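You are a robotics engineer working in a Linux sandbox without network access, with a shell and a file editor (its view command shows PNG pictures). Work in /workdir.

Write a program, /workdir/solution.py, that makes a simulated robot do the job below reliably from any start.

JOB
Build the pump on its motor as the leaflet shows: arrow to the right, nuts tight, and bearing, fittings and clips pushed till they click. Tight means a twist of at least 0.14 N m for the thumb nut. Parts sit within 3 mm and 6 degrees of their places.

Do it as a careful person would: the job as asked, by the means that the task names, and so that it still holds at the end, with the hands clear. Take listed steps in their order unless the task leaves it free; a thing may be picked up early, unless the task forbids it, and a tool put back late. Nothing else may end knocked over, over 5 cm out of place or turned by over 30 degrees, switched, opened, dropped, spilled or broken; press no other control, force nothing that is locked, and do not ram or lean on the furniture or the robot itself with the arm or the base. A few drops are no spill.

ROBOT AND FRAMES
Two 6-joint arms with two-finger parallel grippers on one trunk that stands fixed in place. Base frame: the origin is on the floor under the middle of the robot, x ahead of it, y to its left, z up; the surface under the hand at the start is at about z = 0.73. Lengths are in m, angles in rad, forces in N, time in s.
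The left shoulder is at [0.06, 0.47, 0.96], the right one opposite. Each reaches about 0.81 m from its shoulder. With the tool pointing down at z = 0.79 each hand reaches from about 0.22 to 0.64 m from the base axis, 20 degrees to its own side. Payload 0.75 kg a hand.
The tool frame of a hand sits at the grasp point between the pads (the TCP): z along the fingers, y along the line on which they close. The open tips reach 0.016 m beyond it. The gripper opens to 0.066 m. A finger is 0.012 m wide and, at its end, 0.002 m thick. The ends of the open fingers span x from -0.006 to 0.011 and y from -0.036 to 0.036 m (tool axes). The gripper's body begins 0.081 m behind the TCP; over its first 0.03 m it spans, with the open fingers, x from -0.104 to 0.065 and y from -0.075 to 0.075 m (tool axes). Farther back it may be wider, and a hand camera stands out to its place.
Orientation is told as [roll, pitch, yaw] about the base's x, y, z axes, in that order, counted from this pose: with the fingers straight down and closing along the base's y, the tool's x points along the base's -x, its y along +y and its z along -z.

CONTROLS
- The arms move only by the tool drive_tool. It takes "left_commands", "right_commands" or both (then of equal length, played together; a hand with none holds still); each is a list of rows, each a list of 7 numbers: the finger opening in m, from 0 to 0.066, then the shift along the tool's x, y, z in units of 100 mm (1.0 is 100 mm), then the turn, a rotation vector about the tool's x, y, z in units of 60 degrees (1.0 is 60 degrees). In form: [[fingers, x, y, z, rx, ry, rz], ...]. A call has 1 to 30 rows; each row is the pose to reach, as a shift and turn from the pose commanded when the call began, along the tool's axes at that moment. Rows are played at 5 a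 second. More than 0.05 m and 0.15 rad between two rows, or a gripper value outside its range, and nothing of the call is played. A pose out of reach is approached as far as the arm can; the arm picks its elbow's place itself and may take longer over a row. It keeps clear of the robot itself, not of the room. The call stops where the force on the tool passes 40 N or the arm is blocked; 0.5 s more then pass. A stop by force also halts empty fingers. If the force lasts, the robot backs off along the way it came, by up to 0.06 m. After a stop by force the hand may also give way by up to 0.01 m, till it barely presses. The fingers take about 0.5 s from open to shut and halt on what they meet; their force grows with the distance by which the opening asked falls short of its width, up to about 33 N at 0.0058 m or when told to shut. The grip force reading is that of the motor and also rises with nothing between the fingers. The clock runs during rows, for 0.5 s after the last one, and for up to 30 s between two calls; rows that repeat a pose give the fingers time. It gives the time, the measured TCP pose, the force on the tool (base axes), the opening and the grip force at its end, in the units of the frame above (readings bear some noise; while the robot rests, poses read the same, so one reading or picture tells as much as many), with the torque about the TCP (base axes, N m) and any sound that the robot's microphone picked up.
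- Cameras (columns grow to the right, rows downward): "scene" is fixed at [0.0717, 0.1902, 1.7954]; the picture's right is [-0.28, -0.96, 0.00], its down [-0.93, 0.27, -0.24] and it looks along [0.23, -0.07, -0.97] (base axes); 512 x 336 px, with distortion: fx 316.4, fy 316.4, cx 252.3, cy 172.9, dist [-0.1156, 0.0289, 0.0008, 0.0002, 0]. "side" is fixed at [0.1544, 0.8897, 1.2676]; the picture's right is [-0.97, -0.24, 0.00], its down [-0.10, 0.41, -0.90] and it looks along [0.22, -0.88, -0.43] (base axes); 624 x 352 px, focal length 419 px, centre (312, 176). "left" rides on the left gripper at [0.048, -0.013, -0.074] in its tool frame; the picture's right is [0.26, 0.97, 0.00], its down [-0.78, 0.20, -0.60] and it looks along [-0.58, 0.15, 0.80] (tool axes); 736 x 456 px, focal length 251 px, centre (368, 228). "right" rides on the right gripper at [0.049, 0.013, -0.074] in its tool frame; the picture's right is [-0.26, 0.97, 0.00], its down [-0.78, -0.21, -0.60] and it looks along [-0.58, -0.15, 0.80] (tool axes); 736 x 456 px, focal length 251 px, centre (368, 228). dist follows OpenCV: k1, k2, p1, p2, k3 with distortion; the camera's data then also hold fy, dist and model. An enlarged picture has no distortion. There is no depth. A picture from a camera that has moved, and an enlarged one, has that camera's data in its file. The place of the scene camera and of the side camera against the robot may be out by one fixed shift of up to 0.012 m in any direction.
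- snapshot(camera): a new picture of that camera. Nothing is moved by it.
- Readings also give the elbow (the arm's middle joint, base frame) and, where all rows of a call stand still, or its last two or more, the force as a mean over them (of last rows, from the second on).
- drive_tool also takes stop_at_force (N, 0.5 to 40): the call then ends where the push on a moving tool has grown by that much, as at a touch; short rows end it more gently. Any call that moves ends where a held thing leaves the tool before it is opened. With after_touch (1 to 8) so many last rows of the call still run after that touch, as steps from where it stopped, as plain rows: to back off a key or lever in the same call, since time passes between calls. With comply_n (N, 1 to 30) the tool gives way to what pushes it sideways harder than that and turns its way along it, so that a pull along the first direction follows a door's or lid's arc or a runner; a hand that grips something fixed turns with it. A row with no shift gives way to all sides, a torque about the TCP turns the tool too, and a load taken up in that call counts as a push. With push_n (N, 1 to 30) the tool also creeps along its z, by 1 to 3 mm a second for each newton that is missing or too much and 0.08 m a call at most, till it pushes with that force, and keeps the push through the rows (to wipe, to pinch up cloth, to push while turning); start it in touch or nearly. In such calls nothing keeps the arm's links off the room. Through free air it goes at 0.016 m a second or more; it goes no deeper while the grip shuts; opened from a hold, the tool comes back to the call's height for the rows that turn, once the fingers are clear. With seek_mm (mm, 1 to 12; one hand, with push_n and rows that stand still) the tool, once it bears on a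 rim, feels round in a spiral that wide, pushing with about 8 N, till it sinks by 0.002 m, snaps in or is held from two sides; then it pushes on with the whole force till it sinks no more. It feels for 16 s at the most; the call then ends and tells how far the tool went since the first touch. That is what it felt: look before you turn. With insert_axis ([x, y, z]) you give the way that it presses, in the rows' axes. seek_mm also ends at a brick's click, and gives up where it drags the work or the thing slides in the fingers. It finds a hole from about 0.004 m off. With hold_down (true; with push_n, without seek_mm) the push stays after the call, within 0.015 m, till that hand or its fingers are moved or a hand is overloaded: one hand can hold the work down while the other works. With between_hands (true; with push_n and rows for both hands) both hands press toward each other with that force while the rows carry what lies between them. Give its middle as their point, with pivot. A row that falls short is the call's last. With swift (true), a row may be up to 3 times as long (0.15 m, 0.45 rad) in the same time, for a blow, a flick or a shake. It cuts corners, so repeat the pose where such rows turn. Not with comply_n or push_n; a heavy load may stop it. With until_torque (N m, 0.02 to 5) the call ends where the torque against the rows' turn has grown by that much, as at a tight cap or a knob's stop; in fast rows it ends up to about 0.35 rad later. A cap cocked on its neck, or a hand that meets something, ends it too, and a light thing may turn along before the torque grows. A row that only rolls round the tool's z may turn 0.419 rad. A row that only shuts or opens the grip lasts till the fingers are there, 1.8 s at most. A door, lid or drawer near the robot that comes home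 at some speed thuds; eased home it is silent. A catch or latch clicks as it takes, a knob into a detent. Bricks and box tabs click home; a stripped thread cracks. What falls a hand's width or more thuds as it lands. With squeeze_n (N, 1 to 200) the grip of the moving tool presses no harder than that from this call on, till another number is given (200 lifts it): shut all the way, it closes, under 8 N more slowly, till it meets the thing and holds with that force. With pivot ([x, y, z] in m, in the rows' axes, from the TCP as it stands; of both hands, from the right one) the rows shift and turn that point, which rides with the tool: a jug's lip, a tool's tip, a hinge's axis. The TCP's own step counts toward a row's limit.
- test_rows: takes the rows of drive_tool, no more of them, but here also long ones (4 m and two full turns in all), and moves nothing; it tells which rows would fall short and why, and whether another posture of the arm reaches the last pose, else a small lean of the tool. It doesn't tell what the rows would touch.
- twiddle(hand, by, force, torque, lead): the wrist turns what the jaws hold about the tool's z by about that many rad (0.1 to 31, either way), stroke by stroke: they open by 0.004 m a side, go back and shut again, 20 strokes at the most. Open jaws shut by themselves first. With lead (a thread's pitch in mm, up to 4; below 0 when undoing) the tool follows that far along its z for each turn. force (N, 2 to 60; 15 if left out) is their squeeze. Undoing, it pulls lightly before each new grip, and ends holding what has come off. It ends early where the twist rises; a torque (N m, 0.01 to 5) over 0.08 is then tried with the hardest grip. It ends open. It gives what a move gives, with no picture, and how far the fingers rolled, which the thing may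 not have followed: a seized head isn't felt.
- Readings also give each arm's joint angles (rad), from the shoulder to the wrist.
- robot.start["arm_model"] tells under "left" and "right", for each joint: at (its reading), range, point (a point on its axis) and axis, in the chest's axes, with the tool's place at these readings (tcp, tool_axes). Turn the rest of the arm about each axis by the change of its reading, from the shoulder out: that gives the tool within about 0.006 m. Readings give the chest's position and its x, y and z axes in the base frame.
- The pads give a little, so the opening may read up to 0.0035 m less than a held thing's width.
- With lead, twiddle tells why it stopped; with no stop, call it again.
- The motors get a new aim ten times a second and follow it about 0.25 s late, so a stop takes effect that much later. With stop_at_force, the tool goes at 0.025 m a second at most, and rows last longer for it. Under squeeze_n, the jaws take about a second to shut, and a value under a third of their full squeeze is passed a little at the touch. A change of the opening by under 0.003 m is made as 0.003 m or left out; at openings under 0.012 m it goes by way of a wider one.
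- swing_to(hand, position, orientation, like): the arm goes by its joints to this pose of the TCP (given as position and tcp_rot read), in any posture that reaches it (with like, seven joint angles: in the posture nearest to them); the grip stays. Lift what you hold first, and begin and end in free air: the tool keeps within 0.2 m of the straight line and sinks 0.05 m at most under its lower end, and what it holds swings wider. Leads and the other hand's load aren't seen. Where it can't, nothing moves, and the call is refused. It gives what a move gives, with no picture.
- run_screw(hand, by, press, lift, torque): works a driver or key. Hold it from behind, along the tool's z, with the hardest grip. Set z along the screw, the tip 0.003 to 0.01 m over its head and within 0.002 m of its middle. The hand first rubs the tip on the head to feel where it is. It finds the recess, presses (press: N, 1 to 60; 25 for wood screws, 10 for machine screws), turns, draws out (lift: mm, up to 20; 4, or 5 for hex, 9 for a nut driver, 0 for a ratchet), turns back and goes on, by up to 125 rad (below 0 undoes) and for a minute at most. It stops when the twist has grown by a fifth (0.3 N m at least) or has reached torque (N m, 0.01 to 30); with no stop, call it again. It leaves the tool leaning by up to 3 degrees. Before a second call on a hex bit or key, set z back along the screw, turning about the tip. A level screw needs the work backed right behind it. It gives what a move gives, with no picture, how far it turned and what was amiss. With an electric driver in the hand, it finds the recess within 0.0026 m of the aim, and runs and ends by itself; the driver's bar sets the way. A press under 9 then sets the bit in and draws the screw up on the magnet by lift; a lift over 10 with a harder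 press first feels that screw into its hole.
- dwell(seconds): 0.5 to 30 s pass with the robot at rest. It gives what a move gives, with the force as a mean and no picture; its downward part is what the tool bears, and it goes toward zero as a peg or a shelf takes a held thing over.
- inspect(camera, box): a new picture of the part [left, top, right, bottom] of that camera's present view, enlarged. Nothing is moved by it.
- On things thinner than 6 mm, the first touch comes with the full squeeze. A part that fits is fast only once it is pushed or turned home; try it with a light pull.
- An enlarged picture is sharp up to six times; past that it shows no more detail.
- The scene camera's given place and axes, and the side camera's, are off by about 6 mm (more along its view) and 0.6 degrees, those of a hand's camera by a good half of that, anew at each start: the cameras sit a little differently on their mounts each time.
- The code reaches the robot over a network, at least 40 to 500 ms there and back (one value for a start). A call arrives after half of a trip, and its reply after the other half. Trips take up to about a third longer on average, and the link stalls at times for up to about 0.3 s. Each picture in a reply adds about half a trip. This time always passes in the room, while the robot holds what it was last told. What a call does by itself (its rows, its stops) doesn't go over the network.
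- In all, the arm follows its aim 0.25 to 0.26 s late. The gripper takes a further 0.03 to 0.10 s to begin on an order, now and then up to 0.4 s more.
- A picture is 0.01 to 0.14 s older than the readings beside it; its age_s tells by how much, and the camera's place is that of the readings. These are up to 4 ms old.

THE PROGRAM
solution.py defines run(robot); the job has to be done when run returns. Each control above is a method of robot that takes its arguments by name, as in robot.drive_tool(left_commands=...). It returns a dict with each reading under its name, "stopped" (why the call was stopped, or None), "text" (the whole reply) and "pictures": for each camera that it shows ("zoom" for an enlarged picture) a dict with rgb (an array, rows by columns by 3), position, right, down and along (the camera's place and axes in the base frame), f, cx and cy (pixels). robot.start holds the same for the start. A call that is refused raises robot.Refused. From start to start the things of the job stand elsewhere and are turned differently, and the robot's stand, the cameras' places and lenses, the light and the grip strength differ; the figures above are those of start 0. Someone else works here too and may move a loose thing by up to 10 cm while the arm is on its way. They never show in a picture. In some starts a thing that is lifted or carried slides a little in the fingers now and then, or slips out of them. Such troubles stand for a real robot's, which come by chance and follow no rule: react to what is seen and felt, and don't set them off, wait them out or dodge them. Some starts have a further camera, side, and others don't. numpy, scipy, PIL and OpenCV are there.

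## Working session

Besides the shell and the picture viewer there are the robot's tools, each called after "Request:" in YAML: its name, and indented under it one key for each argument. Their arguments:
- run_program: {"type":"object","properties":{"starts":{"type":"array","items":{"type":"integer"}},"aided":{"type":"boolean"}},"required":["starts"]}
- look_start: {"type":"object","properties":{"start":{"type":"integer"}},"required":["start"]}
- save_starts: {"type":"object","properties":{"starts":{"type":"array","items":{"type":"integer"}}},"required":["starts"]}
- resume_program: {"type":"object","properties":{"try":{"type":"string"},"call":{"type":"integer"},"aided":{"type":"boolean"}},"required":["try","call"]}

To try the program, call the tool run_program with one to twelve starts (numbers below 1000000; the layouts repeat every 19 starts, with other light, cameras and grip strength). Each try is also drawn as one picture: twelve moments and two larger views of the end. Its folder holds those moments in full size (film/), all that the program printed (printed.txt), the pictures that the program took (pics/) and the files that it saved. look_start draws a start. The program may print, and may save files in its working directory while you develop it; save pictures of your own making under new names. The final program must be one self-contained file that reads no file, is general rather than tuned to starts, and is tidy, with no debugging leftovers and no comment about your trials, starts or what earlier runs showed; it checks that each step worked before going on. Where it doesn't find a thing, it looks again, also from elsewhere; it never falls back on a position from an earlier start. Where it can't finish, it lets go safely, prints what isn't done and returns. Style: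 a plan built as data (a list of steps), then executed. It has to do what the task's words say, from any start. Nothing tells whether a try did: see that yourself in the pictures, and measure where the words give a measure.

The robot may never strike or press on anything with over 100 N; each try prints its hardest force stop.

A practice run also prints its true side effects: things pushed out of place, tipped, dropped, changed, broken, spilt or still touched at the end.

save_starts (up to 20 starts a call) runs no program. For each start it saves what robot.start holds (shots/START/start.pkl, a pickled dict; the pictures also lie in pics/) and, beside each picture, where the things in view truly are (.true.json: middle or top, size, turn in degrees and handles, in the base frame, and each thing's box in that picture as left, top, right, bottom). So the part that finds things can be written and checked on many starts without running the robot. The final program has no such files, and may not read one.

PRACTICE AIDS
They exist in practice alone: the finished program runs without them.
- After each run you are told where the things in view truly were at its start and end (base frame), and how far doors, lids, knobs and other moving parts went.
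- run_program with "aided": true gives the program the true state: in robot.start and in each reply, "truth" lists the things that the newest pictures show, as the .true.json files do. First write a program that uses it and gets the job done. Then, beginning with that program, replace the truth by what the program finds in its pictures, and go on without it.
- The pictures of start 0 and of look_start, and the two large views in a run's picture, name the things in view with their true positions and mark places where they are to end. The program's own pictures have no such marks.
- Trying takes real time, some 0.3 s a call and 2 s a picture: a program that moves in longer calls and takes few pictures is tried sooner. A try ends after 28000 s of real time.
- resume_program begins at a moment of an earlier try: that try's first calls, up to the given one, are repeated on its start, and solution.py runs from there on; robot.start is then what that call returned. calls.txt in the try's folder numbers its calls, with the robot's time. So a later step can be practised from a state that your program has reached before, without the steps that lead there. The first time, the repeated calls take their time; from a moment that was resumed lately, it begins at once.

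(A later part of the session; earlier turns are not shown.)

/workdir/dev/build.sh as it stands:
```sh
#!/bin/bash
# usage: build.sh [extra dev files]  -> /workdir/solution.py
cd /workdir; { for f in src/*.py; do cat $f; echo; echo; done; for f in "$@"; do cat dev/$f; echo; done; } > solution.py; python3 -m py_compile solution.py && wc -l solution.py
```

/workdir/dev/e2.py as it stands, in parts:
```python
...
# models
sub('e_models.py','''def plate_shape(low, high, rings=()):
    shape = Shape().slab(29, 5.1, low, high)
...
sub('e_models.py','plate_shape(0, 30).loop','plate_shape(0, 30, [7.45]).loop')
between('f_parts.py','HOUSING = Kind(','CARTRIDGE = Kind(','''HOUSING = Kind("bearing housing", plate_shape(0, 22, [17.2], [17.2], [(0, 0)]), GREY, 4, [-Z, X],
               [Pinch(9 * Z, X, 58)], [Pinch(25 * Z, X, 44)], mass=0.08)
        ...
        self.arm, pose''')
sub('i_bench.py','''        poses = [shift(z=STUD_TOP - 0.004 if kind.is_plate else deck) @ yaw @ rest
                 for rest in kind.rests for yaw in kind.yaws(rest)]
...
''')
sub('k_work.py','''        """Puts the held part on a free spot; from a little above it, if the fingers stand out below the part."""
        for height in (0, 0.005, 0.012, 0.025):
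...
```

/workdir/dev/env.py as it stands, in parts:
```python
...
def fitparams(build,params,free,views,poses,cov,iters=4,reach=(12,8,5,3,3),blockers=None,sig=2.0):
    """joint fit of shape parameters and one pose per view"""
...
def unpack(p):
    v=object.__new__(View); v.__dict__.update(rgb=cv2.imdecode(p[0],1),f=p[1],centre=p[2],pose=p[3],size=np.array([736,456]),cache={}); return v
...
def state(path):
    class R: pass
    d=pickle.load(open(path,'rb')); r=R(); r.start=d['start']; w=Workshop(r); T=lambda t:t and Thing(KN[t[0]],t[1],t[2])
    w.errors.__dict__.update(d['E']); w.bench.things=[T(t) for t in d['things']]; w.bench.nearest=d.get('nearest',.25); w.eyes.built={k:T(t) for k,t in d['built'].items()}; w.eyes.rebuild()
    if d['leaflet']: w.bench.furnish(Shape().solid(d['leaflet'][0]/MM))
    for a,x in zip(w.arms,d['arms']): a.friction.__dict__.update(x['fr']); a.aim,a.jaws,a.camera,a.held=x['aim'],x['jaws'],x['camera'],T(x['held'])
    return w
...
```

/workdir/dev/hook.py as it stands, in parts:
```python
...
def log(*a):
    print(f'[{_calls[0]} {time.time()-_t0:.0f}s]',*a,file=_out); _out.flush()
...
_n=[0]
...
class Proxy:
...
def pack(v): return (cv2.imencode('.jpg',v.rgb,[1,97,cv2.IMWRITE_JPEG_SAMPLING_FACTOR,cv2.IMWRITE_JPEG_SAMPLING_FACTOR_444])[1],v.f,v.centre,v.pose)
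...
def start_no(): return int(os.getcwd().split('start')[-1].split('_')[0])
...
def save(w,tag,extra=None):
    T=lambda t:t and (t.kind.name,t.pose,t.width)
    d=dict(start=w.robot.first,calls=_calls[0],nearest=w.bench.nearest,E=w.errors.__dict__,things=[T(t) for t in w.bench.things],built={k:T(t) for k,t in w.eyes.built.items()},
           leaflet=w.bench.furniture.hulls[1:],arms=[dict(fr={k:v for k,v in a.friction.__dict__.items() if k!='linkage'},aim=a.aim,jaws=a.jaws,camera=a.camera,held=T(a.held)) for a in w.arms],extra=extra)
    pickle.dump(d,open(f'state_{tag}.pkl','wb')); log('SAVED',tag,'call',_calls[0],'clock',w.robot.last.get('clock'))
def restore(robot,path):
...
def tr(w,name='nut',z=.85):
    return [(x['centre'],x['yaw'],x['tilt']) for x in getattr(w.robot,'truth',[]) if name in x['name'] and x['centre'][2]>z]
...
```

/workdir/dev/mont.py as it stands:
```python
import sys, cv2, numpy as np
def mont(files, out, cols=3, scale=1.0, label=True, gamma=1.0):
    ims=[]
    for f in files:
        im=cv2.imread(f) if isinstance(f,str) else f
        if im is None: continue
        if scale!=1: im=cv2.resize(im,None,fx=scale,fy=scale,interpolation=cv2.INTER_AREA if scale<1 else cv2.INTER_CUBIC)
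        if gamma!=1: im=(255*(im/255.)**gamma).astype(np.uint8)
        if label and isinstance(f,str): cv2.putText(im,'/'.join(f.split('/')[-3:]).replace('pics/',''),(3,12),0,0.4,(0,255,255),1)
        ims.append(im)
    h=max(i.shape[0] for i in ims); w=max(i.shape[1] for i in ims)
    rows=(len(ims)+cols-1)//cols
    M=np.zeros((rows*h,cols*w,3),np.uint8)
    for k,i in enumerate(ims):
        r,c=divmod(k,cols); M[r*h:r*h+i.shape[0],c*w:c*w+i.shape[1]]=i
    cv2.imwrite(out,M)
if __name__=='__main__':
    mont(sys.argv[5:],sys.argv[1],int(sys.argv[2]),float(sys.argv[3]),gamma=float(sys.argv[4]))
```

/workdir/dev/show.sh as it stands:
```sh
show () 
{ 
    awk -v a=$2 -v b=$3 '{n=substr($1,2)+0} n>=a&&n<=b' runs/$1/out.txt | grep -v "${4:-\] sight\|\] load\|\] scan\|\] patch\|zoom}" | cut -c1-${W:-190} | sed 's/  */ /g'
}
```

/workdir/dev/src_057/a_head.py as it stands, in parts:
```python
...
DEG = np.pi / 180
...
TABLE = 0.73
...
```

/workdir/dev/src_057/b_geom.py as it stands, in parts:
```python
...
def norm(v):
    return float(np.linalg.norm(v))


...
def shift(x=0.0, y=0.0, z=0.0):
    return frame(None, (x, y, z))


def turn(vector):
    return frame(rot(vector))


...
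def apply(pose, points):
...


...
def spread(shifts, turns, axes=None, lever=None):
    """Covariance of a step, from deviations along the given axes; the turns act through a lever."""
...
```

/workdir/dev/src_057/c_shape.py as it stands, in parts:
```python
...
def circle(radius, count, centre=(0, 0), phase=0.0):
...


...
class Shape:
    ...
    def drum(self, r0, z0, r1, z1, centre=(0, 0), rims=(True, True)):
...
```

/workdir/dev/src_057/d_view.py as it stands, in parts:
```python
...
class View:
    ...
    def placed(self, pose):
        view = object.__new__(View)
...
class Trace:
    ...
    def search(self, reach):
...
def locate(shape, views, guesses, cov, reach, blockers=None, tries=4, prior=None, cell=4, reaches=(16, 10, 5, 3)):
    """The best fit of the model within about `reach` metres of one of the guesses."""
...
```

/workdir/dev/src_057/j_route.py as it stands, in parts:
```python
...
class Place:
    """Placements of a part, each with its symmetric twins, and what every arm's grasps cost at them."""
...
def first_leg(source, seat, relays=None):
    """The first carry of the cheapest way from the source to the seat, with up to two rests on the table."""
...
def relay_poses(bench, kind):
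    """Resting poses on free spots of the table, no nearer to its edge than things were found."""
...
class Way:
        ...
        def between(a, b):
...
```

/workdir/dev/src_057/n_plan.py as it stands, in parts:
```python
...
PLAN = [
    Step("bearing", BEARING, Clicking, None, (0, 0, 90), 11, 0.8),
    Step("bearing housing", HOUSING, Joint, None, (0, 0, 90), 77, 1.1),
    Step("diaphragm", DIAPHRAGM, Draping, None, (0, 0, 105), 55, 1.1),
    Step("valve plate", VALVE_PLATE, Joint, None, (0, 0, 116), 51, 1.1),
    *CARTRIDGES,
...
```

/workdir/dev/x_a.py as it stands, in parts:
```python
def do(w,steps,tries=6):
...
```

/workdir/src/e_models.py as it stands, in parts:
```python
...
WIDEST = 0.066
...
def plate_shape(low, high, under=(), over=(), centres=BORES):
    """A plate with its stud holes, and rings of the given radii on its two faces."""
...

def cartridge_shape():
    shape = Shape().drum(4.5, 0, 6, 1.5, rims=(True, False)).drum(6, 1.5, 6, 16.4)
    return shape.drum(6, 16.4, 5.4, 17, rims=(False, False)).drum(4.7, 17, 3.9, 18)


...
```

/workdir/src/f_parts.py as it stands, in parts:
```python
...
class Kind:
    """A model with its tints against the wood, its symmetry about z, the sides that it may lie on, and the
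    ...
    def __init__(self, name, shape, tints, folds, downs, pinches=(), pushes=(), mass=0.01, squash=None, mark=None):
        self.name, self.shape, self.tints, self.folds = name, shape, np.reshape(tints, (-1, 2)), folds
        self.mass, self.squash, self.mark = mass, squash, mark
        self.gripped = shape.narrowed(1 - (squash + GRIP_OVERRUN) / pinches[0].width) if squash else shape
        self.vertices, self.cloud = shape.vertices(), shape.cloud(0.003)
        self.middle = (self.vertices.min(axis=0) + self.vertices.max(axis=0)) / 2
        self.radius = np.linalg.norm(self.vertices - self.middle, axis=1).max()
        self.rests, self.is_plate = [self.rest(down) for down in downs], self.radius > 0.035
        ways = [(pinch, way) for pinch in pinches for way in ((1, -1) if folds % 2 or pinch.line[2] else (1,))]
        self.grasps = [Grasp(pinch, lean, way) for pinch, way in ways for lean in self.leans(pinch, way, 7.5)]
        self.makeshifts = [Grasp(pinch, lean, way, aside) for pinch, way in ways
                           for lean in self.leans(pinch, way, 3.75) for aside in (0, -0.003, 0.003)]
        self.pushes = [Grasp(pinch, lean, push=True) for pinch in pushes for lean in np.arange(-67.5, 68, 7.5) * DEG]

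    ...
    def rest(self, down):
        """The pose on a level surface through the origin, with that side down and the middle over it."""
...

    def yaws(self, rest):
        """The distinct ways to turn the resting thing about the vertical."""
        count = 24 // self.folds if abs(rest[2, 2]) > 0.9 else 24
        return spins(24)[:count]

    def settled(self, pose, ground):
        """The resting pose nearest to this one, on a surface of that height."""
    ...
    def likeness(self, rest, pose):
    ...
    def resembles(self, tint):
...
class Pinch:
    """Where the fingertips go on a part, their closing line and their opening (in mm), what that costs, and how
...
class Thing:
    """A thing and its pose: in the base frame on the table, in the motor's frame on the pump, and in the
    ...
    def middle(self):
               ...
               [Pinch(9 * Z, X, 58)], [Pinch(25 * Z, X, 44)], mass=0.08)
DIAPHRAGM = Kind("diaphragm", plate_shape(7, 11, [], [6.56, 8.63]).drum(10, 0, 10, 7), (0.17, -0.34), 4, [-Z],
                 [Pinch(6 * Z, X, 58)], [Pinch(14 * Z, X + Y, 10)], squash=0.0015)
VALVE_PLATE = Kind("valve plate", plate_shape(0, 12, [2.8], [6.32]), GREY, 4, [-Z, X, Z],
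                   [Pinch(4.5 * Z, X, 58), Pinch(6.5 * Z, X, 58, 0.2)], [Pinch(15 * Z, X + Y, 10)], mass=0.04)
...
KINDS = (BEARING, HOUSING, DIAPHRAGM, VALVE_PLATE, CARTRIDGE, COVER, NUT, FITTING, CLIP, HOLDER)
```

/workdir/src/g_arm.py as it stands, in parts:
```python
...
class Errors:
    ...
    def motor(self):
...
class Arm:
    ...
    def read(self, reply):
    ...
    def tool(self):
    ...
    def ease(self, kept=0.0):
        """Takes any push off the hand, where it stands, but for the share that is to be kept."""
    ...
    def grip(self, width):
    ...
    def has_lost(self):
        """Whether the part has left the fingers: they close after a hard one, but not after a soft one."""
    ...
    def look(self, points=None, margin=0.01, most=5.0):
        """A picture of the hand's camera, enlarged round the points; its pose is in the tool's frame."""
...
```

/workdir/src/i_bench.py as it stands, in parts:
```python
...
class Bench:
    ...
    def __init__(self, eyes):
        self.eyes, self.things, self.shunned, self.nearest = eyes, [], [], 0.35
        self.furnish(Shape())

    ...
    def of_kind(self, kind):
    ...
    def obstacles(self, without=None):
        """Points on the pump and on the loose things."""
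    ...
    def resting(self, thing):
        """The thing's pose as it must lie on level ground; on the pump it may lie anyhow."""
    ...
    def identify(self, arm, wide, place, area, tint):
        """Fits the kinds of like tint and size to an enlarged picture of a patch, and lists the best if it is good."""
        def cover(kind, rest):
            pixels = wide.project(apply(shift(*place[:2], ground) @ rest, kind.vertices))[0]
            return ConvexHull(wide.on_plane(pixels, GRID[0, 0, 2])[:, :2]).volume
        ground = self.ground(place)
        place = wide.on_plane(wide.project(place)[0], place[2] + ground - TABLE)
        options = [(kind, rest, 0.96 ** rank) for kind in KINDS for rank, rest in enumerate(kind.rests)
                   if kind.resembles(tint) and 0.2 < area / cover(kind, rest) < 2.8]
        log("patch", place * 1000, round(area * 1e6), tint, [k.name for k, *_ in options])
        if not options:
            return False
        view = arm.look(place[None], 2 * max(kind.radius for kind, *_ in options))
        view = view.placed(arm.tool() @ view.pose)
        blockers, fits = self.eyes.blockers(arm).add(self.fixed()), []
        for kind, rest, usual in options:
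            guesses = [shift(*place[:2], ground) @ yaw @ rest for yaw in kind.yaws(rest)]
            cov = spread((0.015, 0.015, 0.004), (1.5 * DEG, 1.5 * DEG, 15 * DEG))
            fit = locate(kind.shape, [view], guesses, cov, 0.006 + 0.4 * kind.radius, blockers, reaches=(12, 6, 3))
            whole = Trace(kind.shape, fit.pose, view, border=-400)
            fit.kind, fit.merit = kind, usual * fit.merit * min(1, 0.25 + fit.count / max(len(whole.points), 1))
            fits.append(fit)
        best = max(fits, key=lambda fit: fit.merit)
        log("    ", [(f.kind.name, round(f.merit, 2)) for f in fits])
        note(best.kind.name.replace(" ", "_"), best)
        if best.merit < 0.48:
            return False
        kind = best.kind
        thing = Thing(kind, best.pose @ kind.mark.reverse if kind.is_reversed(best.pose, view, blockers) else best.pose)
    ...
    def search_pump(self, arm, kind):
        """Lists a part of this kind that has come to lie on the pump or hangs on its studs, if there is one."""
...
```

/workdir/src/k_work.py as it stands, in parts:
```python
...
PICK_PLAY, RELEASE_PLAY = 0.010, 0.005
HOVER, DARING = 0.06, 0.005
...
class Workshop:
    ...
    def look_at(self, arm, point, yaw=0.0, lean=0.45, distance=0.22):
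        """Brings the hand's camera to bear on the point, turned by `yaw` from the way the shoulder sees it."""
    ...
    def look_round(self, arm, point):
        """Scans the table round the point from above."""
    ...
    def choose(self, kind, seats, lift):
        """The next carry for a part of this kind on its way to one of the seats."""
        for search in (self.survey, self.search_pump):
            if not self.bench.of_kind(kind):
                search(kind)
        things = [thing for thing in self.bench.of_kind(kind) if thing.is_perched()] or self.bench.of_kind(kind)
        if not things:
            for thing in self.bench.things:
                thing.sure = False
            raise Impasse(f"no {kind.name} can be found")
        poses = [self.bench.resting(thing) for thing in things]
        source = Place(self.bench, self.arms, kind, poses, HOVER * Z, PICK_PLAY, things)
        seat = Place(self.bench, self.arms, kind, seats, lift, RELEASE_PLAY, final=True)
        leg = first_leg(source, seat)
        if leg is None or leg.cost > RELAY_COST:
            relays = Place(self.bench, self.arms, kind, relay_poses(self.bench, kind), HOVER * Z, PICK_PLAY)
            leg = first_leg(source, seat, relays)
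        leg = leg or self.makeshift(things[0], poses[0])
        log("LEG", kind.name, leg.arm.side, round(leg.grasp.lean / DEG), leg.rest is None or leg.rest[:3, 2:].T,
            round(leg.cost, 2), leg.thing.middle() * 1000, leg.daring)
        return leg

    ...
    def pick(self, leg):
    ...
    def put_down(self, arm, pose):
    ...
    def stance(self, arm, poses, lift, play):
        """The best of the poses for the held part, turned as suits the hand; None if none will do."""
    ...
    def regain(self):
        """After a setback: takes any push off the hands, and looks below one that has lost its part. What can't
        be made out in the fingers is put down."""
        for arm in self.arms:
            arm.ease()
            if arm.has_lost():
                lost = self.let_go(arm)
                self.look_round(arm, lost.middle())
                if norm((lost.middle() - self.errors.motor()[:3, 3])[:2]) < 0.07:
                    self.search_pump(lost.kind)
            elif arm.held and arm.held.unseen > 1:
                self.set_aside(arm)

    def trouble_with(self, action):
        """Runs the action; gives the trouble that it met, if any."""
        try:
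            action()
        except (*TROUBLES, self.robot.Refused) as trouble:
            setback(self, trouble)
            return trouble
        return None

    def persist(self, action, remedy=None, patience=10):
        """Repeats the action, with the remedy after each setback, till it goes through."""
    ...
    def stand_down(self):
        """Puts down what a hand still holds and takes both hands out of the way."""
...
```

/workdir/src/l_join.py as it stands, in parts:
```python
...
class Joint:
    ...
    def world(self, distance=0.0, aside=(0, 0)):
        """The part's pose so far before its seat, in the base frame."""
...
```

View /workdir/dev/m.png

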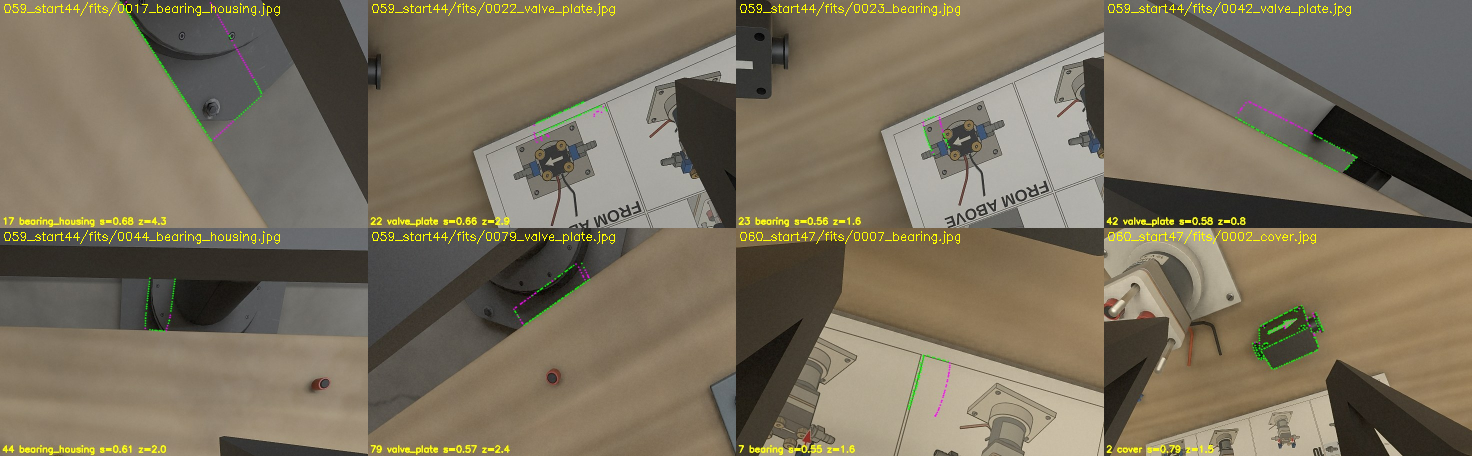

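```bash
cd /workdir && cat > dev/e3.py <<'E'
from dev.ed import *
sub('i_bench.py','''        self.eyes, self.things, self.shunned, self.nearest = eyes, [], [], 0.35
''','''        self.eyes, self.things, self.shunned, self.nearest, self.fallen = eyes, [], [], 0.35, None
''')
sub('i_bench.py','''        options = [(kind, rest, 0.96 ** rank) for kind in KINDS for rank, rest in enumerate(kind.rests)
                   if kind.resembles(tint) and 0.2 < area / cover(kind, rest) < 2.8]
''','''        options = [(kind, rest, odds) for kind in KINDS for rest, odds in kind.lies(kind is self.fallen)
                   if kind.resembles(tint) and 0.2 < area / cover(kind, rest) < 2.8]
''')
sub('i_bench.py','for kind, rest, usual in options','for kind, rest, odds in options')
sub('i_bench.py','kind, usual * fit.merit','kind, odds * fit.merit')
sub('f_parts.py','''    def yaws(self, rest):''','''    def lies(self, fallen):
        """The rests to be looked for, each with its odds. A flat thing lies on its edge or back only after a fall."""
        if self.is_flat:
            return [(self.rests[0], 1), *((rest, 0.78) for rest in self.rests[1:] if fallen)]
        return [(rest, 0.96 ** rank) for rank, rest in enumerate(self.rests)]

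    def yaws(self, rest):''')
sub('f_parts.py','''        self.rests, self.is_plate = [self.rest(down) for down in downs], self.radius > 0.035
''','''        self.rests, size = [self.rest(down) for down in downs], np.ptp(self.vertices, axis=0)
        self.is_flat, self.is_plate = size[1] > 1.8 * size[2], size[1] > 0.05
''')
sub('k_work.py','''            if not self.bench.of_kind(kind):
                search(kind)
''','''            if not self.bench.of_kind(kind):
                self.bench.fallen = kind
                search(kind)
''')
between('k_work.py','''        """After a setback: takes any push''','''    def trouble_with''','''        """After a setback: takes any push off the hands, and looks below one that has lost its part. What can't
        be made out in the fingers may be gone too, and is put down first."""
        for arm in self.arms:
            arm.ease()
            if arm.has_lost() or arm.held and arm.held.unseen > 1:
                kind, last = arm.held.kind, apply(arm.tool(), arm.held.middle())
                (self.let_go if arm.has_lost() else self.set_aside)(arm)
                self.bench.fallen = kind
                self.look_round(arm, last)
                if norm((last - self.errors.motor()[:3, 3])[:2]) < 0.07:
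                    self.search_pump(kind)

''')
E
PYTHONPATH=. python3 dev/e3.py; python3 - <<'E'
exec(open('/workdir/dev/env.py').read())
for k in KINDS: print(k.name,k.is_flat,k.is_plate)
E
cat > dev/x_t.py <<'E'
def flip(w,kind,rest):
    things=w.bench.of_kind(kind); poses=[w.bench.resting(t) for t in things]
    src=Place(w.bench,w.arms,kind,poses,HOVER*Z,PICK_PLAY,things)
    keep=kind.rests; kind.rests=[kind.rest(rest)]; goals=relay_poses(w.bench,kind); kind.rests=keep
    dst=Place(w.bench,w.arms,kind,goals,HOVER*Z,PICK_PLAY)
    leg=first_leg(src,dst); log('FLIP',kind.name,leg and (leg.arm.side,leg.grasp.lean/DEG,leg.cost))
    w.pick(leg); pose=w.stance(leg.arm,goals,HOVER*Z,PICK_PLAY); w.put_down(leg.arm,pose)
    log('TRUE',tr(w,kind.name.split()[-1],0))
    return leg.arm,apply(pose,kind.middle)
def shots(w,arm,p,tag,looks):
    for yaw,lean in looks:
        w.look_at(arm,p,yaw,lean,.2); arm.grip(WIDEST); v=arm.look(p[None],.07); _n[0]+=1
        cv2.imwrite(f'fits/{_n[0]:04d}_{tag}.jpg',(255*(v.rgb[:,:,::-1]/255.)**.7).astype(np.uint8))
        pickle.dump((pack(v.placed(arm.tool()@v.pose)),tr(w,'diaphragm',0)),open(f'view_{tag}_{_n[0]}.pkl','wb'))
def run(robot):
    w,_=restore(Proxy(robot),'/workdir/runs/057_start41/state_survey.pkl')
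    arm,p=flip(w,DIAPHRAGM,X+.1*Z); shots(w,arm,p*(1,1,0)+TABLE*Z,'under',[(0,.2),(.8,.5),(-.6,.7)])
    log('TRUE',tr(w,'diaphragm',0))
    w.stand_down(); save(w,'flipped')
E
dev/build.sh hook.py x_a.py x_t.py
```

```text
bearing True False
bearing housing True True
diaphragm True True
valve plate True True
cartridge False False
cover True True
thumb nut False False
fitting False False
clip False False
holder True True
2621 solution.py
```

Request:
resume_program:
  try: "057_start41"
  call: 110
  aided: true

```text
start 41: the program ran to its end; ended at 238 s after 34 calls; force stops 0; side effects: none; picture: runs/061_start41/film.png
truly, at the start (base frame, m): bearing housing middle [0.276, 0.059, 0.741], turned -29.0 degrees; pump diaphragm middle [0.246, 0.406, 0.735], turned 89.0 degrees; valve plate middle [0.252, 0.193, 0.736], turned 110.0 degrees; valve cartridge middle [0.328, 0.303, 0.736], turned -1.0 degrees; valve cartridge middle [0.575, 0.226, 0.739], turned 130.0 degrees; valve cartridge middle [0.454, 0.161, 0.739], turned -148.0 degrees; valve cartridge middle [0.579, 0.324, 0.739], turned 105.0 degrees; pump cover middle [0.401, -0.389, 0.745], turned 2.0 degrees; drive bearing middle [0.365, 0.119, 0.737], turned -46.0 degrees; thumb nut middle [0.274, -0.086, 0.737], turned 96.0 degrees; thumb nut middle [0.281, -0.135, 0.737], turned -159.0 degrees; thumb nut middle [0.439, -0.119, 0.737], turned 174.0 degrees; thumb nut middle [0.491, -0.264, 0.737], turned -3.0 degrees; port fitting middle [0.315, 0.363, 0.742], turned 71.0 degrees; port clip middle [0.499, -0.183, 0.737], turned -5.0 degrees; port fitting middle [0.37, -0.232, 0.742], turned 82.0 degrees
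truly, at the end (base frame, m): bearing housing middle [0.276, 0.059, 0.741], turned -29.0 degrees; pump diaphragm middle [0.435, 0.395, 0.735], turned -46.0 degrees; valve plate middle [0.252, 0.193, 0.736], turned 110.0 degrees; valve cartridge middle [0.328, 0.303, 0.736], turned -1.0 degrees; valve cartridge middle [0.575, 0.226, 0.739], turned 130.0 degrees; valve cartridge middle [0.454, 0.161, 0.739], turned -148.0 degrees; valve cartridge middle [0.579, 0.324, 0.739], turned 105.0 degrees; pump cover middle [0.401, -0.389, 0.745], turned 2.0 degrees; drive bearing middle [0.365, 0.119, 0.737], turned -46.0 degrees; thumb nut middle [0.274, -0.086, 0.737], turned 96.0 degrees; thumb nut middle [0.281, -0.135, 0.737], turned -159.0 degrees; thumb nut middle [0.439, -0.119, 0.737], turned 174.0 degrees; port fitting middle [0.315, 0.363, 0.742], turned 71.0 degrees; port clip middle [0.499, -0.183, 0.737], turned -5.0 degrees; port fitting middle [0.37, -0.232, 0.742], turned 82.0 degrees; port clip middle [0.481, -0.32, 0.737], turned 19.0 degrees
```

```bash
cd /workdir && grep "FLIP\|TRUE\|SETB\|CRASH\|ROBOT\|SAVED" runs/061_start41/out.txt | cut -c1-170; f=runs/061_start41/fits; python3 dev/mont.py dev/m.png 3 0.68 1 $f/*_under.jpg
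```

```text
[110 0s] FLIP diaphragm ('left', np.float64(-37.5), np.float64(1.965478655048118))
[133 32s] TRUE [([0.435, 0.395, 0.735], -46.0, 180)]
[143 44s] TRUE [([0.435, 0.395, 0.735], -46.0, 180)]
[144 47s] SAVED flipped call 144 clock 237.6
```

View /workdir/dev/m.png

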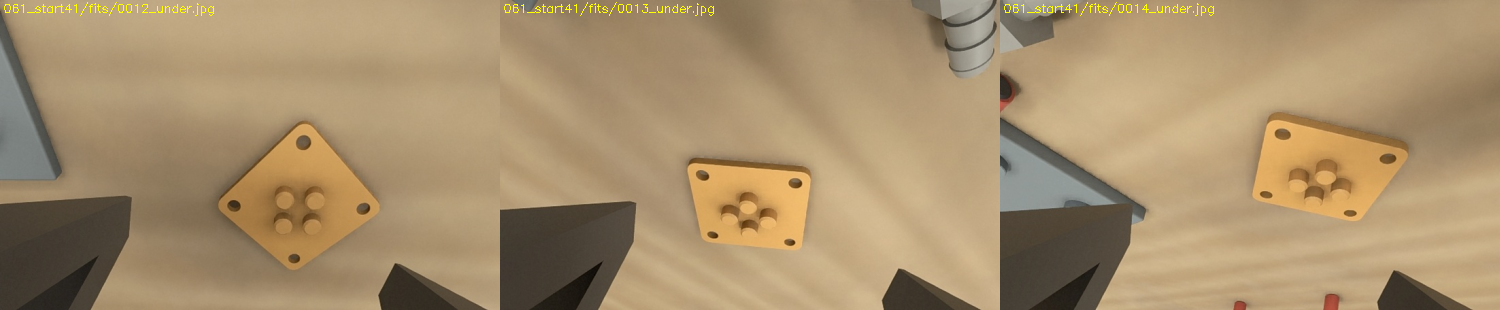

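```bash
cd /workdir && cat > dev/t96.py <<'E'
exec(open('/workdir/dev/env.py').read())
def under(r,d,h):
    s=plate_shape(7,11,[],[6.56,8.63])
    for c in circle(d,4): s.drum(r,7-h,r,7,c)
    return s
V=[];P=[]
for f in sorted(glob.glob(f'/workdir/runs/061_start41/view_under*.pkl')):
    p,t=pickle.load(open(f,'rb')); v=unpack(p); c=t[0][0]
    G=[shift(c[0],c[1],.741)@turn(a*DEG*Z)@turn(np.pi*X) for a in range(0,90,10)]
    fit=locate(under(4,9,7),[v],G,spread((.015,.015,.004),(2*DEG,2*DEG,10*DEG)),.03); print(fit.support); V.append(v); P.append(fit.pose)
pr,ps=fitparams(under,dict(r=4,d=9,h=7),['r','d','h'],V,P,spread(.003,2*DEG))
print([locate(under(**pr),[v],[p],spread(.003,2*DEG),.003).support for v,p in zip(V,ps)])
E
python3 dev/t96.py
```

```text
0.7916694776656141
0.7723512638062261
0.7811555938920969
r=4.37(0.02), d=9.92(0.02), h=5.98(0.04)
[0.8824433119690994, 0.8821097477406112, 0.8757083147013055]
```

```bash
cd /workdir && cat > dev/e4.py <<'E'
from dev.ed import *
sub('e_models.py','''def cartridge_shape():''','''def diaphragm_shape():
    shape = plate_shape(7, 11, [], [6.56, 8.63])
    for peg in circle(9.9, 4):
        shape.drum(4.4, 0.5, 4.4, 7, peg)
    return shape


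def cartridge_shape():''')
between('f_parts.py','DIAPHRAGM = Kind(','VALVE_PLATE = Kind(','''DIAPHRAGM = Kind("diaphragm", diaphragm_shape(), (0.17, -0.34), 4, [-Z, X - 0.1 * Z, Z],
                 [Pinch(6 * Z, X, 58), Pinch(2.4 * Z, X, 28.6, 0.5, np.inf)], [Pinch(14 * Z, X + Y, 10)], squash=0.0015)
''')
E
PYTHONPATH=. python3 dev/e4.py
cat > dev/t91.py <<'E'
exec(open('/workdir/dev/env.py').read())
log=lambda *a:None
import sys
rng=np.random.default_rng(int(sys.argv[1]))
for st,k in [x for x in (('survey',0),('bearing',1),('bearing_housing',2),('diaphragm',3),('cartridge_4',11),('cover',12)) if len(sys.argv)<3 or str(x[1]) in sys.argv[2:]]:
  for run in ('055_start38','055_start20'):
    w=state(f'/workdir/runs/{run}/state_{st}.pkl'); j=PLAN[k].joint(w,PLAN[k]); kind=j.kind
    others=[t for t in w.bench.things if t.kind is not kind]
    for rest in kind.rests:
        out=[]
        for trial in range(2):
            while True:
                p=np.array([rng.uniform(.27,.55),rng.uniform(-.35,.35),TABLE]); w.bench.things=list(others)
                if cKDTree(w.bench.obstacles()[:,:2]).query(p[:2])[0]>.015+kind.radius: break
            pose=shift(*p)@turn(rng.uniform(-3,3)*Z)@rest; seq=[]; t0=time.time()
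            for n in range(5):
                w.bench.things=others+[Thing(kind,pose)]
                try: leg=w.choose(kind,w.errors.motor()@j.places@shift(z=j.short),j.world()[:3,2]*j.lead)
                except Setback as e: seq.append('IMP'); break
                if leg.daring: seq.append('MAKESHIFT'); break
                seq.append(f'{leg.cost:.0f}')
                if leg.rest is None: seq.append('ok'); break
                pose=kind.settled(leg.rest,TABLE); seq.append(f'r{np.argmax([kind.likeness(r,pose) for r in kind.rests])}')
            out.append(f'{p[:2].round(2)} '+' '.join(seq)+f' {time.time()-t0:.0f}s')
        print(kind.name,rest[2,:3].round(1),out,flush=True)
E
timeout 560 python3 dev/t91.py 1
```

```text
bearing [0. 0. 1.] ['[ 0.36 -0.05] 2 ok 3s', '[ 0.4  -0.26] 2 ok 1s']
bearing [-1.  0.  0.] ['[ 0.42 -0.16] 5 ok 3s', '[0.3  0.09] 5 ok 3s']
bearing [0. 0. 1.] ['[0.44 0.29] 2 ok 1s', '[0.34 0.24] 2 ok 0s']
bearing [-1.  0.  0.] ['[ 0.5  -0.15] 3 ok 2s', '[0.41 0.28] 4 ok 1s']
bearing housing [0. 0. 1.] ['[ 0.44 -0.33] 0 ok 0s', '[ 0.37 -0.27] 0 ok 0s']
bearing housing [-1.  0.  0.] ['[0.31 0.01] 4 r1 2 ok 1s', '[ 0.37 -0.28] 2 ok 0s']
bearing housing [0. 0. 1.] ['[0.4  0.27] 1 ok 0s', '[0.29 0.3 ] 1 ok 0s']
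bearing housing [-1.  0.  0.] ['[0.29 0.33] 2 ok 0s', '[ 0.54 -0.11] 4 r1 2 ok 0s']
diaphragm [0. 0. 1.] ['[ 0.5  -0.31] 1 ok 0s', '[0.29 0.1 ] 1 ok 1s']
diaphragm [-1.   0.   0.1] ['[0.35 0.05] 4 ok 1s', '[ 0.38 -0.25] 3 ok 0s']
diaphragm [-0.  0. -1.] ['[0.47 0.16] 8 r1 3 ok 3s', '[ 0.49 -0.34] 7 r1 3 ok 2s']
diaphragm [0. 0. 1.] ['[0.37 0.27] 2 ok 1s', '[0.53 0.33] 2 ok 1s']
diaphragm [-1.   0.   0.1] ['[0.47 0.12] 3 ok 0s', '[0.3  0.29] 3 ok 0s']
diaphragm [-0.  0. -1.] ['[0.42 0.03] 8 r1 3 ok 2s', '[0.41 0.3 ] 9 r1 3 ok 3s']
valve plate [0. 0. 1.] ['[ 0.34 -0.33] 1 ok 0s', '[0.29 0.1 ] 1 ok 0s']
valve plate [-1.  0.  0.] ['[ 0.41 -0.32] 3 ok 0s', '[ 0.39 -0.35] 3 ok 1s']
valve plate [-0.  0. -1.] ['[0.33 0.07] 6 r1 2 ok 2s', '[ 0.37 -0.27] 6 r1 2 ok 2s']
valve plate [0. 0. 1.] ['[ 0.54 -0.09] 1 ok 0s', '[0.51 0.15] 1 ok 0s']
valve plate [-1.  0.  0.] ['[ 0.54 -0.1 ] 3 ok 1s', '[0.53 0.21] 4 r1 2 ok 2s']
valve plate [-0.  0. -1.] ['[0.37 0.35] 7 r1 3 ok 2s', '[ 0.29 -0.13] 7 r1 2 ok 2s']
cover [0. 0. 1.] ['[ 0.28 -0.32] 3 r0 0 ok 1s', '[0.38 0.15] 0 ok 0s']
cover [ 0. -1.  0.] ['[0.48 0.14] 9 r1 5 r0 0 ok 1s', '[ 0.3  -0.04] 5 r0 0 ok 0s']
cover [0. 1. 0.] ['[0.31 0.07] 9 r2 5 r0 0 ok 1s', '[0.54 0.15] 9 r2 5 r0 0 ok 1s']
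cover [-0.  0. -1.] ['[0.35 0.12] 11 r2 5 r0 0 ok 3s', '[0.28 0.22] 11 r2 5 r0 0 ok 3s']
cover [0. 0. 1.] ['[0.49 0.1 ] 2 r0 0 ok 0s', '[0.31 0.33] 2 ok 0s']
cover [ 0. -1.  0.] ['[0.31 0.33] 5 r0 0 ok 1s', '[0.36 0.3 ] 6 r0 0 ok 1s']
cover [0. 1. 0.] ['[0.38 0.25] 5 r0 0 ok 1s', '[0.54 0.21] 9 r2 5 r0 0 ok 1s']
cover [-0.  0. -1.] ['[0.34 0.33] 12 r2 6 r0 0 ok 8s', '[0.3  0.31] 10 r1 5 r0 0 ok 2s']
thumb nut [0. 0. 1.] ['[0.29 0.24] 0 ok 0s', '[ 0.5  -0.34] 0 ok 0s']
thumb nut [-1.  0.  0.] ['[ 0.41 -0.3 ] 3 ok 1s', '[0.28 0.24] 3 ok 1s']
thumb nut [-0.  0. -1.] ['[ 0.54 -0.34] 7 r1 2 ok 2s', '[ 0.35 -0.27] 7 r1 2 ok 2s']
thumb nut [-0.7  0.   0.7] ['[ 0.37 -0.32] 1 ok 0s', '[0.33 0.14] 1 ok 1s']
thumb nut [0. 0. 1.] ['[0.46 0.11] 1 ok 0s', '[0.48 0.14] 1 ok 0s']
thumb nut [-1.  0.  0.] ['[ 0.39 -0.33] 3 ok 1s', '[0.3  0.01] 3 r3 1 ok 3s']
thumb nut [-0.  0. -1.] ['[ 0.51 -0.24] 7 r1 2 ok 2s', '[ 0.32 -0.09] 7 r1 2 ok 2s']
thumb nut [-0.7  0.   0.7] ['[ 0.39 -0.32] 1 ok 1s', '[ 0.31 -0.02] 1 ok 1s']
```

```bash
cd /workdir && cat > dev/x_t.py <<'E'
CASES={44:('057_start44/state_setback1',2,3,True),41:('061_start41/state_flipped',0,3,False),39:('057_start39/state_cover',12,13,False)}
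def run(robot):
    path,a,b,rec=CASES[start_no()]
    w,_=restore(Proxy(robot),f'/workdir/runs/{path}.pkl')
    if rec:
        j=PLAN[a].joint(w,PLAN[a]); w.trouble_with(j.recover)
    do(w,PLAN[a:b],10); w.persist(w.stand_down,patience=3)
E
dev/build.sh hook.py x_a.py x_t.py
```

```text
2616 solution.py
```

Request:
resume_program:
  try: "057_start44"
  call: 247
  aided: true

```text
start 44: the program ran to its end; ended at 471 s after 54 calls; force stops 0; side effects: none; picture: runs/062_start44/film.png
truly, at the start (base frame, m): bearing housing middle [0.336, -0.113, 0.741], turned 159.0 degrees; pump diaphragm middle [0.345, 0.049, 0.735], turned 90.0 degrees; valve plate middle [0.483, 0.112, 0.736], turned -68.0 degrees; valve cartridge middle [0.662, 0.193, 0.739], turned -158.0 degrees; valve cartridge middle [0.609, 0.107, 0.739], turned 55.0 degrees; valve cartridge middle [0.591, -0.036, 0.739], turned 107.0 degrees; valve cartridge middle [0.257, 0.039, 0.739], turned -29.0 degrees; pump cover middle [0.573, -0.305, 0.745], turned -123.0 degrees; drive bearing middle [0.268, 0.162, 0.737], turned 43.0 degrees; thumb nut middle [0.355, -0.246, 0.737], turned 124.0 degrees; thumb nut middle [0.393, -0.192, 0.737], turned 102.0 degrees; thumb nut middle [0.541, -0.207, 0.737], turned -91.0 degrees; thumb nut middle [0.5, -0.241, 0.737], turned -64.0 degrees; port fitting middle [0.378, 0.364, 0.742], turned 94.0 degrees; port clip middle [0.503, -0.296, 0.737], turned -88.0 degrees; port fitting middle [0.338, -0.345, 0.742], turned 82.0 degrees
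truly, at the end (base frame, m): bearing housing middle [0.461, -0.05, 0.833], turned -90.0 degrees; pump diaphragm middle [0.46, -0.05, 0.842], turned 90.0 degrees; valve plate middle [0.483, 0.112, 0.736], turned -68.0 degrees; valve cartridge middle [0.662, 0.193, 0.739], turned -158.0 degrees; valve cartridge middle [0.609, 0.107, 0.739], turned 55.0 degrees; valve cartridge middle [0.591, -0.036, 0.739], turned 107.0 degrees; valve cartridge middle [0.257, 0.039, 0.739], turned -29.0 degrees; pump cover middle [0.573, -0.305, 0.745], turned -123.0 degrees; thumb nut middle [0.355, -0.246, 0.737], turned 124.0 degrees; thumb nut middle [0.393, -0.192, 0.737], turned 102.0 degrees; thumb nut middle [0.541, -0.207, 0.737], turned -91.0 degrees; thumb nut middle [0.5, -0.241, 0.737], turned -64.0 degrees; port fitting middle [0.378, 0.364, 0.742], turned 94.0 degrees; port clip middle [0.503, -0.296, 0.737], turned -88.0 degrees; port fitting middle [0.338, -0.345, 0.742], turned 82.0 degrees; port clip middle [0.455, -0.402, 0.737], turned 80.0 degrees
```

Request:
resume_program:
  try: "061_start41"
  call: 34
  aided: true

```text
start 41: the program ran to its end; ended at 329 s after 152 calls; force stops 0; side effects: none; picture: runs/063_start41/film.png
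truly, at the start (base frame, m): bearing housing middle [0.276, 0.059, 0.741], turned -29.0 degrees; pump diaphragm middle [0.246, 0.406, 0.735], turned 89.0 degrees; valve plate middle [0.252, 0.193, 0.736], turned 110.0 degrees; valve cartridge middle [0.328, 0.303, 0.736], turned -1.0 degrees; valve cartridge middle [0.575, 0.226, 0.739], turned 130.0 degrees; valve cartridge middle [0.454, 0.161, 0.739], turned -148.0 degrees; valve cartridge middle [0.579, 0.324, 0.739], turned 105.0 degrees; pump cover middle [0.401, -0.389, 0.745], turned 2.0 degrees; drive bearing middle [0.365, 0.119, 0.737], turned -46.0 degrees; thumb nut middle [0.274, -0.086, 0.737], turned 96.0 degrees; thumb nut middle [0.281, -0.135, 0.737], turned -159.0 degrees; thumb nut middle [0.439, -0.119, 0.737], turned 174.0 degrees; thumb nut middle [0.491, -0.264, 0.737], turned -3.0 degrees; port fitting middle [0.315, 0.363, 0.742], turned 71.0 degrees; port clip middle [0.499, -0.183, 0.737], turned -5.0 degrees; port fitting middle [0.37, -0.232, 0.742], turned 82.0 degrees
truly, at the end (base frame, m): bearing housing middle [0.41, 0.001, 0.833], turned 0.0 degrees; pump diaphragm middle [0.41, -0.001, 0.842], turned -180.0 degrees; valve plate middle [0.252, 0.193, 0.736], turned 110.0 degrees; valve cartridge middle [0.328, 0.303, 0.736], turned -1.0 degrees; valve cartridge middle [0.575, 0.226, 0.739], turned 130.0 degrees; valve cartridge middle [0.454, 0.161, 0.739], turned -148.0 degrees; valve cartridge middle [0.579, 0.324, 0.739], turned 105.0 degrees; pump cover middle [0.401, -0.389, 0.745], turned 2.0 degrees; drive bearing middle [0.41, 0.0, 0.829], turned 35.0 degrees; thumb nut middle [0.274, -0.086, 0.737], turned 96.0 degrees; thumb nut middle [0.281, -0.135, 0.737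], turned -159.0 degrees; thumb nut middle [0.439, -0.119, 0.737], turned 174.0 degrees; port fitting middle [0.315, 0.363, 0.742], turned 71.0 degrees; port clip middle [0.499, -0.183, 0.737], turned -5.0 degrees; port fitting middle [0.37, -0.232, 0.742], turned 82.0 degrees; port clip middle [0.481, -0.32, 0.737], turned 19.0 degrees
```

```bash
cd /workdir && source dev/show.sh; P="\] sight\|\] load\|\] scan\|\] patch\|zoom\|miss\|\[('\|s=0\.[0-4]"; W=150 show 062_start44 0 420 "$P" | head -40; echo; W=130 show 063_start41 0 600 "$P\| J " | head -40; head -3 runs/061_start41/calls.txt; tail -2 runs/061_start41/calls.txt
```

```text
[248 1s] STEP diaphragm
[250 4s] SETBACK the diaphragm can't be made out in the fingers
[251 5s] SAVED setback1 call 251 clock None
[255 11s] SETBACK the diaphragm can't be made out in the fingers
[256 11s] SAVED setback2 call 256 clock None
[280 42s] perch 24 s=0.90 z=0.2 n=514 [456.69 -45.99 883.03]
[280 42s] PUSH right 22.5 0.01
[285 48s] tip [ 0.3 -3.43 5.33]
[287 49s] tip [-0.4 0.08 -0.08]
[292 55s] pushed 4 [ -0.6 2.18 -15.72]
[294 58s] pushed 4 [ -3.23 -1.03 -27.95]
[296 61s] pushed 4 [ -5.7 -2.42 -40.01]
[299 64s] CHECK diaphragm [-0.7 0.01 0.42 -0. -0. -0.47]
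[300 64s] SAVED diaphragm call 300 clock None

[144 34s] STEP bearing
[144 37s] LEG bearing left 38 True 2.43 [363.94 123.29 737.51] 0.0
[145 41s] STOP a row fell short [ 0.77 0.46 1.35 0.25 1.08 -0.97] [ 0.01 -0.46 2.01 -0.06 1.6 -0.08]
[145 41s] SETBACK the right arm was stopped on its way
[146 41s] SAVED setback1 call 146 clock None
[147 45s] LEG bearing left 38 True 2.48 [363.94 123.29 737.51] 0.0
[157 58s] grip 0.0277
[159 60s] held [-0.25 1.27 -0.32 0.05 -0.2 -0.04] [-1.15 -0.02 0.47 0.22 -0.28 -0.17]
[173 85s] leant 7
[175 88s] leant 12
[177 91s] leant 16
[181 94s] CHECK bearing [ 0.21 -0.18 0.68 -0.31 -0.53 0. ]
[182 95s] SAVED bearing call 182 clock None
[182 95s] STEP bearing housing
[182 95s] LEG bearing housing right 15 True 0.1 [276.03 63.14 741.53] 0.0
[187 103s] gone diaphragm [410.06 376.6 759.63]
[198 114s] grip 0.0574
[200 116s] held [ 0.09 0.88 -0.01 -0.18 0.01 0.02] [ 0.63 0.1 0.79 0.06 0.08 -0.08]
[215 140s] CHECK bearing housing [ 0.34 0.89 0.66 -0. -0. 0.21]
[216 141s] SAVED bearing_housing call 216 clock None
[216 141s] STEP diaphragm
[259 198s] diaphragm 83 s=0.94 z=0.2 n=479 [245.93 409.48 730.02]
[259 199s] LEG diaphragm left -7 True 1.38 [245.92 409.49 735.77] 0.0
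[274 216s] grip 0.0563
[276 219s] held [ 0.24 -0.01 -0.28 0.02 0.37 -0.15] [ 1.24 -0.13 0. 0.12 0.44 0.34]
[294 251s] CHECK diaphragm [ 0.06 -0.82 0.2 0. -0. -0.38]
[295 252s] SAVED diaphragm call 295 clock None
1 4.3 s drive_tool
2 5.8 s drive_tool
3 7.1 s drive_tool
143 231.3 s inspect
144 237.6 s drive_tool
```

Request:
resume_program:
  try: "061_start41"
  call: 144
  aided: true

```text
start 41: the program ran to its end; ended at 511 s after 159 calls; force stops 0; side effects: none; picture: runs/064_start41/film.png
truly, at the start (base frame, m): bearing housing middle [0.276, 0.059, 0.741], turned -29.0 degrees; pump diaphragm middle [0.246, 0.406, 0.735], turned 89.0 degrees; valve plate middle [0.252, 0.193, 0.736], turned 110.0 degrees; valve cartridge middle [0.328, 0.303, 0.736], turned -1.0 degrees; valve cartridge middle [0.575, 0.226, 0.739], turned 130.0 degrees; valve cartridge middle [0.454, 0.161, 0.739], turned -148.0 degrees; valve cartridge middle [0.579, 0.324, 0.739], turned 105.0 degrees; pump cover middle [0.401, -0.389, 0.745], turned 2.0 degrees; drive bearing middle [0.365, 0.119, 0.737], turned -46.0 degrees; thumb nut middle [0.274, -0.086, 0.737], turned 96.0 degrees; thumb nut middle [0.281, -0.135, 0.737], turned -159.0 degrees; thumb nut middle [0.439, -0.119, 0.737], turned 174.0 degrees; thumb nut middle [0.491, -0.264, 0.737], turned -3.0 degrees; port fitting middle [0.315, 0.363, 0.742], turned 71.0 degrees; port clip middle [0.499, -0.183, 0.737], turned -5.0 degrees; port fitting middle [0.37, -0.232, 0.742], turned 82.0 degrees
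truly, at the end (base frame, m): bearing housing middle [0.41, -0.001, 0.833], turned 0.0 degrees; pump diaphragm middle [0.41, -0.001, 0.842], turned 0.0 degrees; valve plate middle [0.252, 0.193, 0.736], turned 110.0 degrees; valve cartridge middle [0.328, 0.303, 0.736], turned -1.0 degrees; valve cartridge middle [0.575, 0.226, 0.739], turned 130.0 degrees; valve cartridge middle [0.454, 0.161, 0.739], turned -148.0 degrees; valve cartridge middle [0.579, 0.324, 0.739], turned 105.0 degrees; pump cover middle [0.401, -0.389, 0.745], turned 2.0 degrees; drive bearing middle [0.41, 0.0, 0.829], turned -8.0 degrees; thumb nut middle [0.274, -0.086, 0.737], turned 96.0 degrees; thumb nut middle [0.281, -0.135, 0.737], turned -159.0 degrees; thumb nut middle [0.439, -0.119, 0.737], turned 174.0 degrees; port fitting middle [0.315, 0.363, 0.742], turned 71.0 degrees; port clip middle [0.499, -0.183, 0.737], turned -5.0 degrees; port fitting middle [0.37, -0.232, 0.742], turned 82.0 degrees; port clip middle [0.481, -0.32, 0.737], turned 19.0 degrees
```

Request:
resume_program:
  try: "057_start39"
  call: 647
  aided: true

```text
start 39: the program ran to its end; ended at 1251 s after 119 calls; force stops 0; side effects: none; picture: runs/065_start39/film.png
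truly, at the start (base frame, m): bearing housing middle [0.434, 0.031, 0.741], turned -17.0 degrees; pump diaphragm middle [0.464, 0.152, 0.735], turned -12.0 degrees; valve plate middle [0.564, 0.182, 0.736], turned -2.0 degrees; valve cartridge middle [0.392, 0.136, 0.736], turned 79.0 degrees; valve cartridge middle [0.501, -0.02, 0.739], turned -156.0 degrees; valve cartridge middle [0.532, 0.083, 0.739], turned -114.0 degrees; valve cartridge middle [0.285, -0.061, 0.739], turned -119.0 degrees; pump cover middle [0.296, 0.026, 0.745], turned 119.0 degrees; drive bearing middle [0.194, 0.088, 0.737], turned -93.0 degrees; thumb nut middle [0.388, -0.226, 0.737], turned -54.0 degrees; thumb nut middle [0.23, -0.19, 0.737], turned 71.0 degrees; thumb nut middle [0.53, -0.204, 0.737], turned -176.0 degrees; thumb nut middle [0.479, -0.282, 0.737], turned -39.0 degrees; port fitting middle [0.465, 0.268, 0.742], turned 57.0 degrees; port clip middle [0.562, -0.321, 0.737], turned 16.0 degrees; port fitting middle [0.32, -0.326, 0.742], turned 79.0 degrees
truly, at the end (base frame, m): bearing housing middle [0.41, -0.1, 0.833], turned -1.0 degrees; pump diaphragm middle [0.41, -0.099, 0.842], turned 0.0 degrees; valve plate middle [0.41, -0.099, 0.854], turned 0.0 degrees; valve cartridge middle [0.394, -0.099, 0.861], turned -136.0 degrees; valve cartridge middle [0.41, -0.083, 0.861], turned 113.0 degrees; valve cartridge middle [0.41, -0.116, 0.861], turned 33.0 degrees; valve cartridge middle [0.426, -0.099, 0.861], turned -114.0 degrees; pump cover middle [0.41, -0.101, 0.875], turned -90.0 degrees; drive bearing middle [0.41, -0.1, 0.829], turned 29.0 degrees; thumb nut middle [0.388, -0.226, 0.737], turned -54.0 degrees; thumb nut middle [0.23, -0.19, 0.737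], turned 71.0 degrees; thumb nut middle [0.432, -0.078, 0.897], turned -8.0 degrees; thumb nut middle [0.479, -0.282, 0.737], turned -39.0 degrees; port fitting middle [0.465, 0.268, 0.742], turned 57.0 degrees; port clip middle [0.562, -0.321, 0.737], turned 16.0 degrees; port fitting middle [0.32, -0.326, 0.742], turned 79.0 degrees
```

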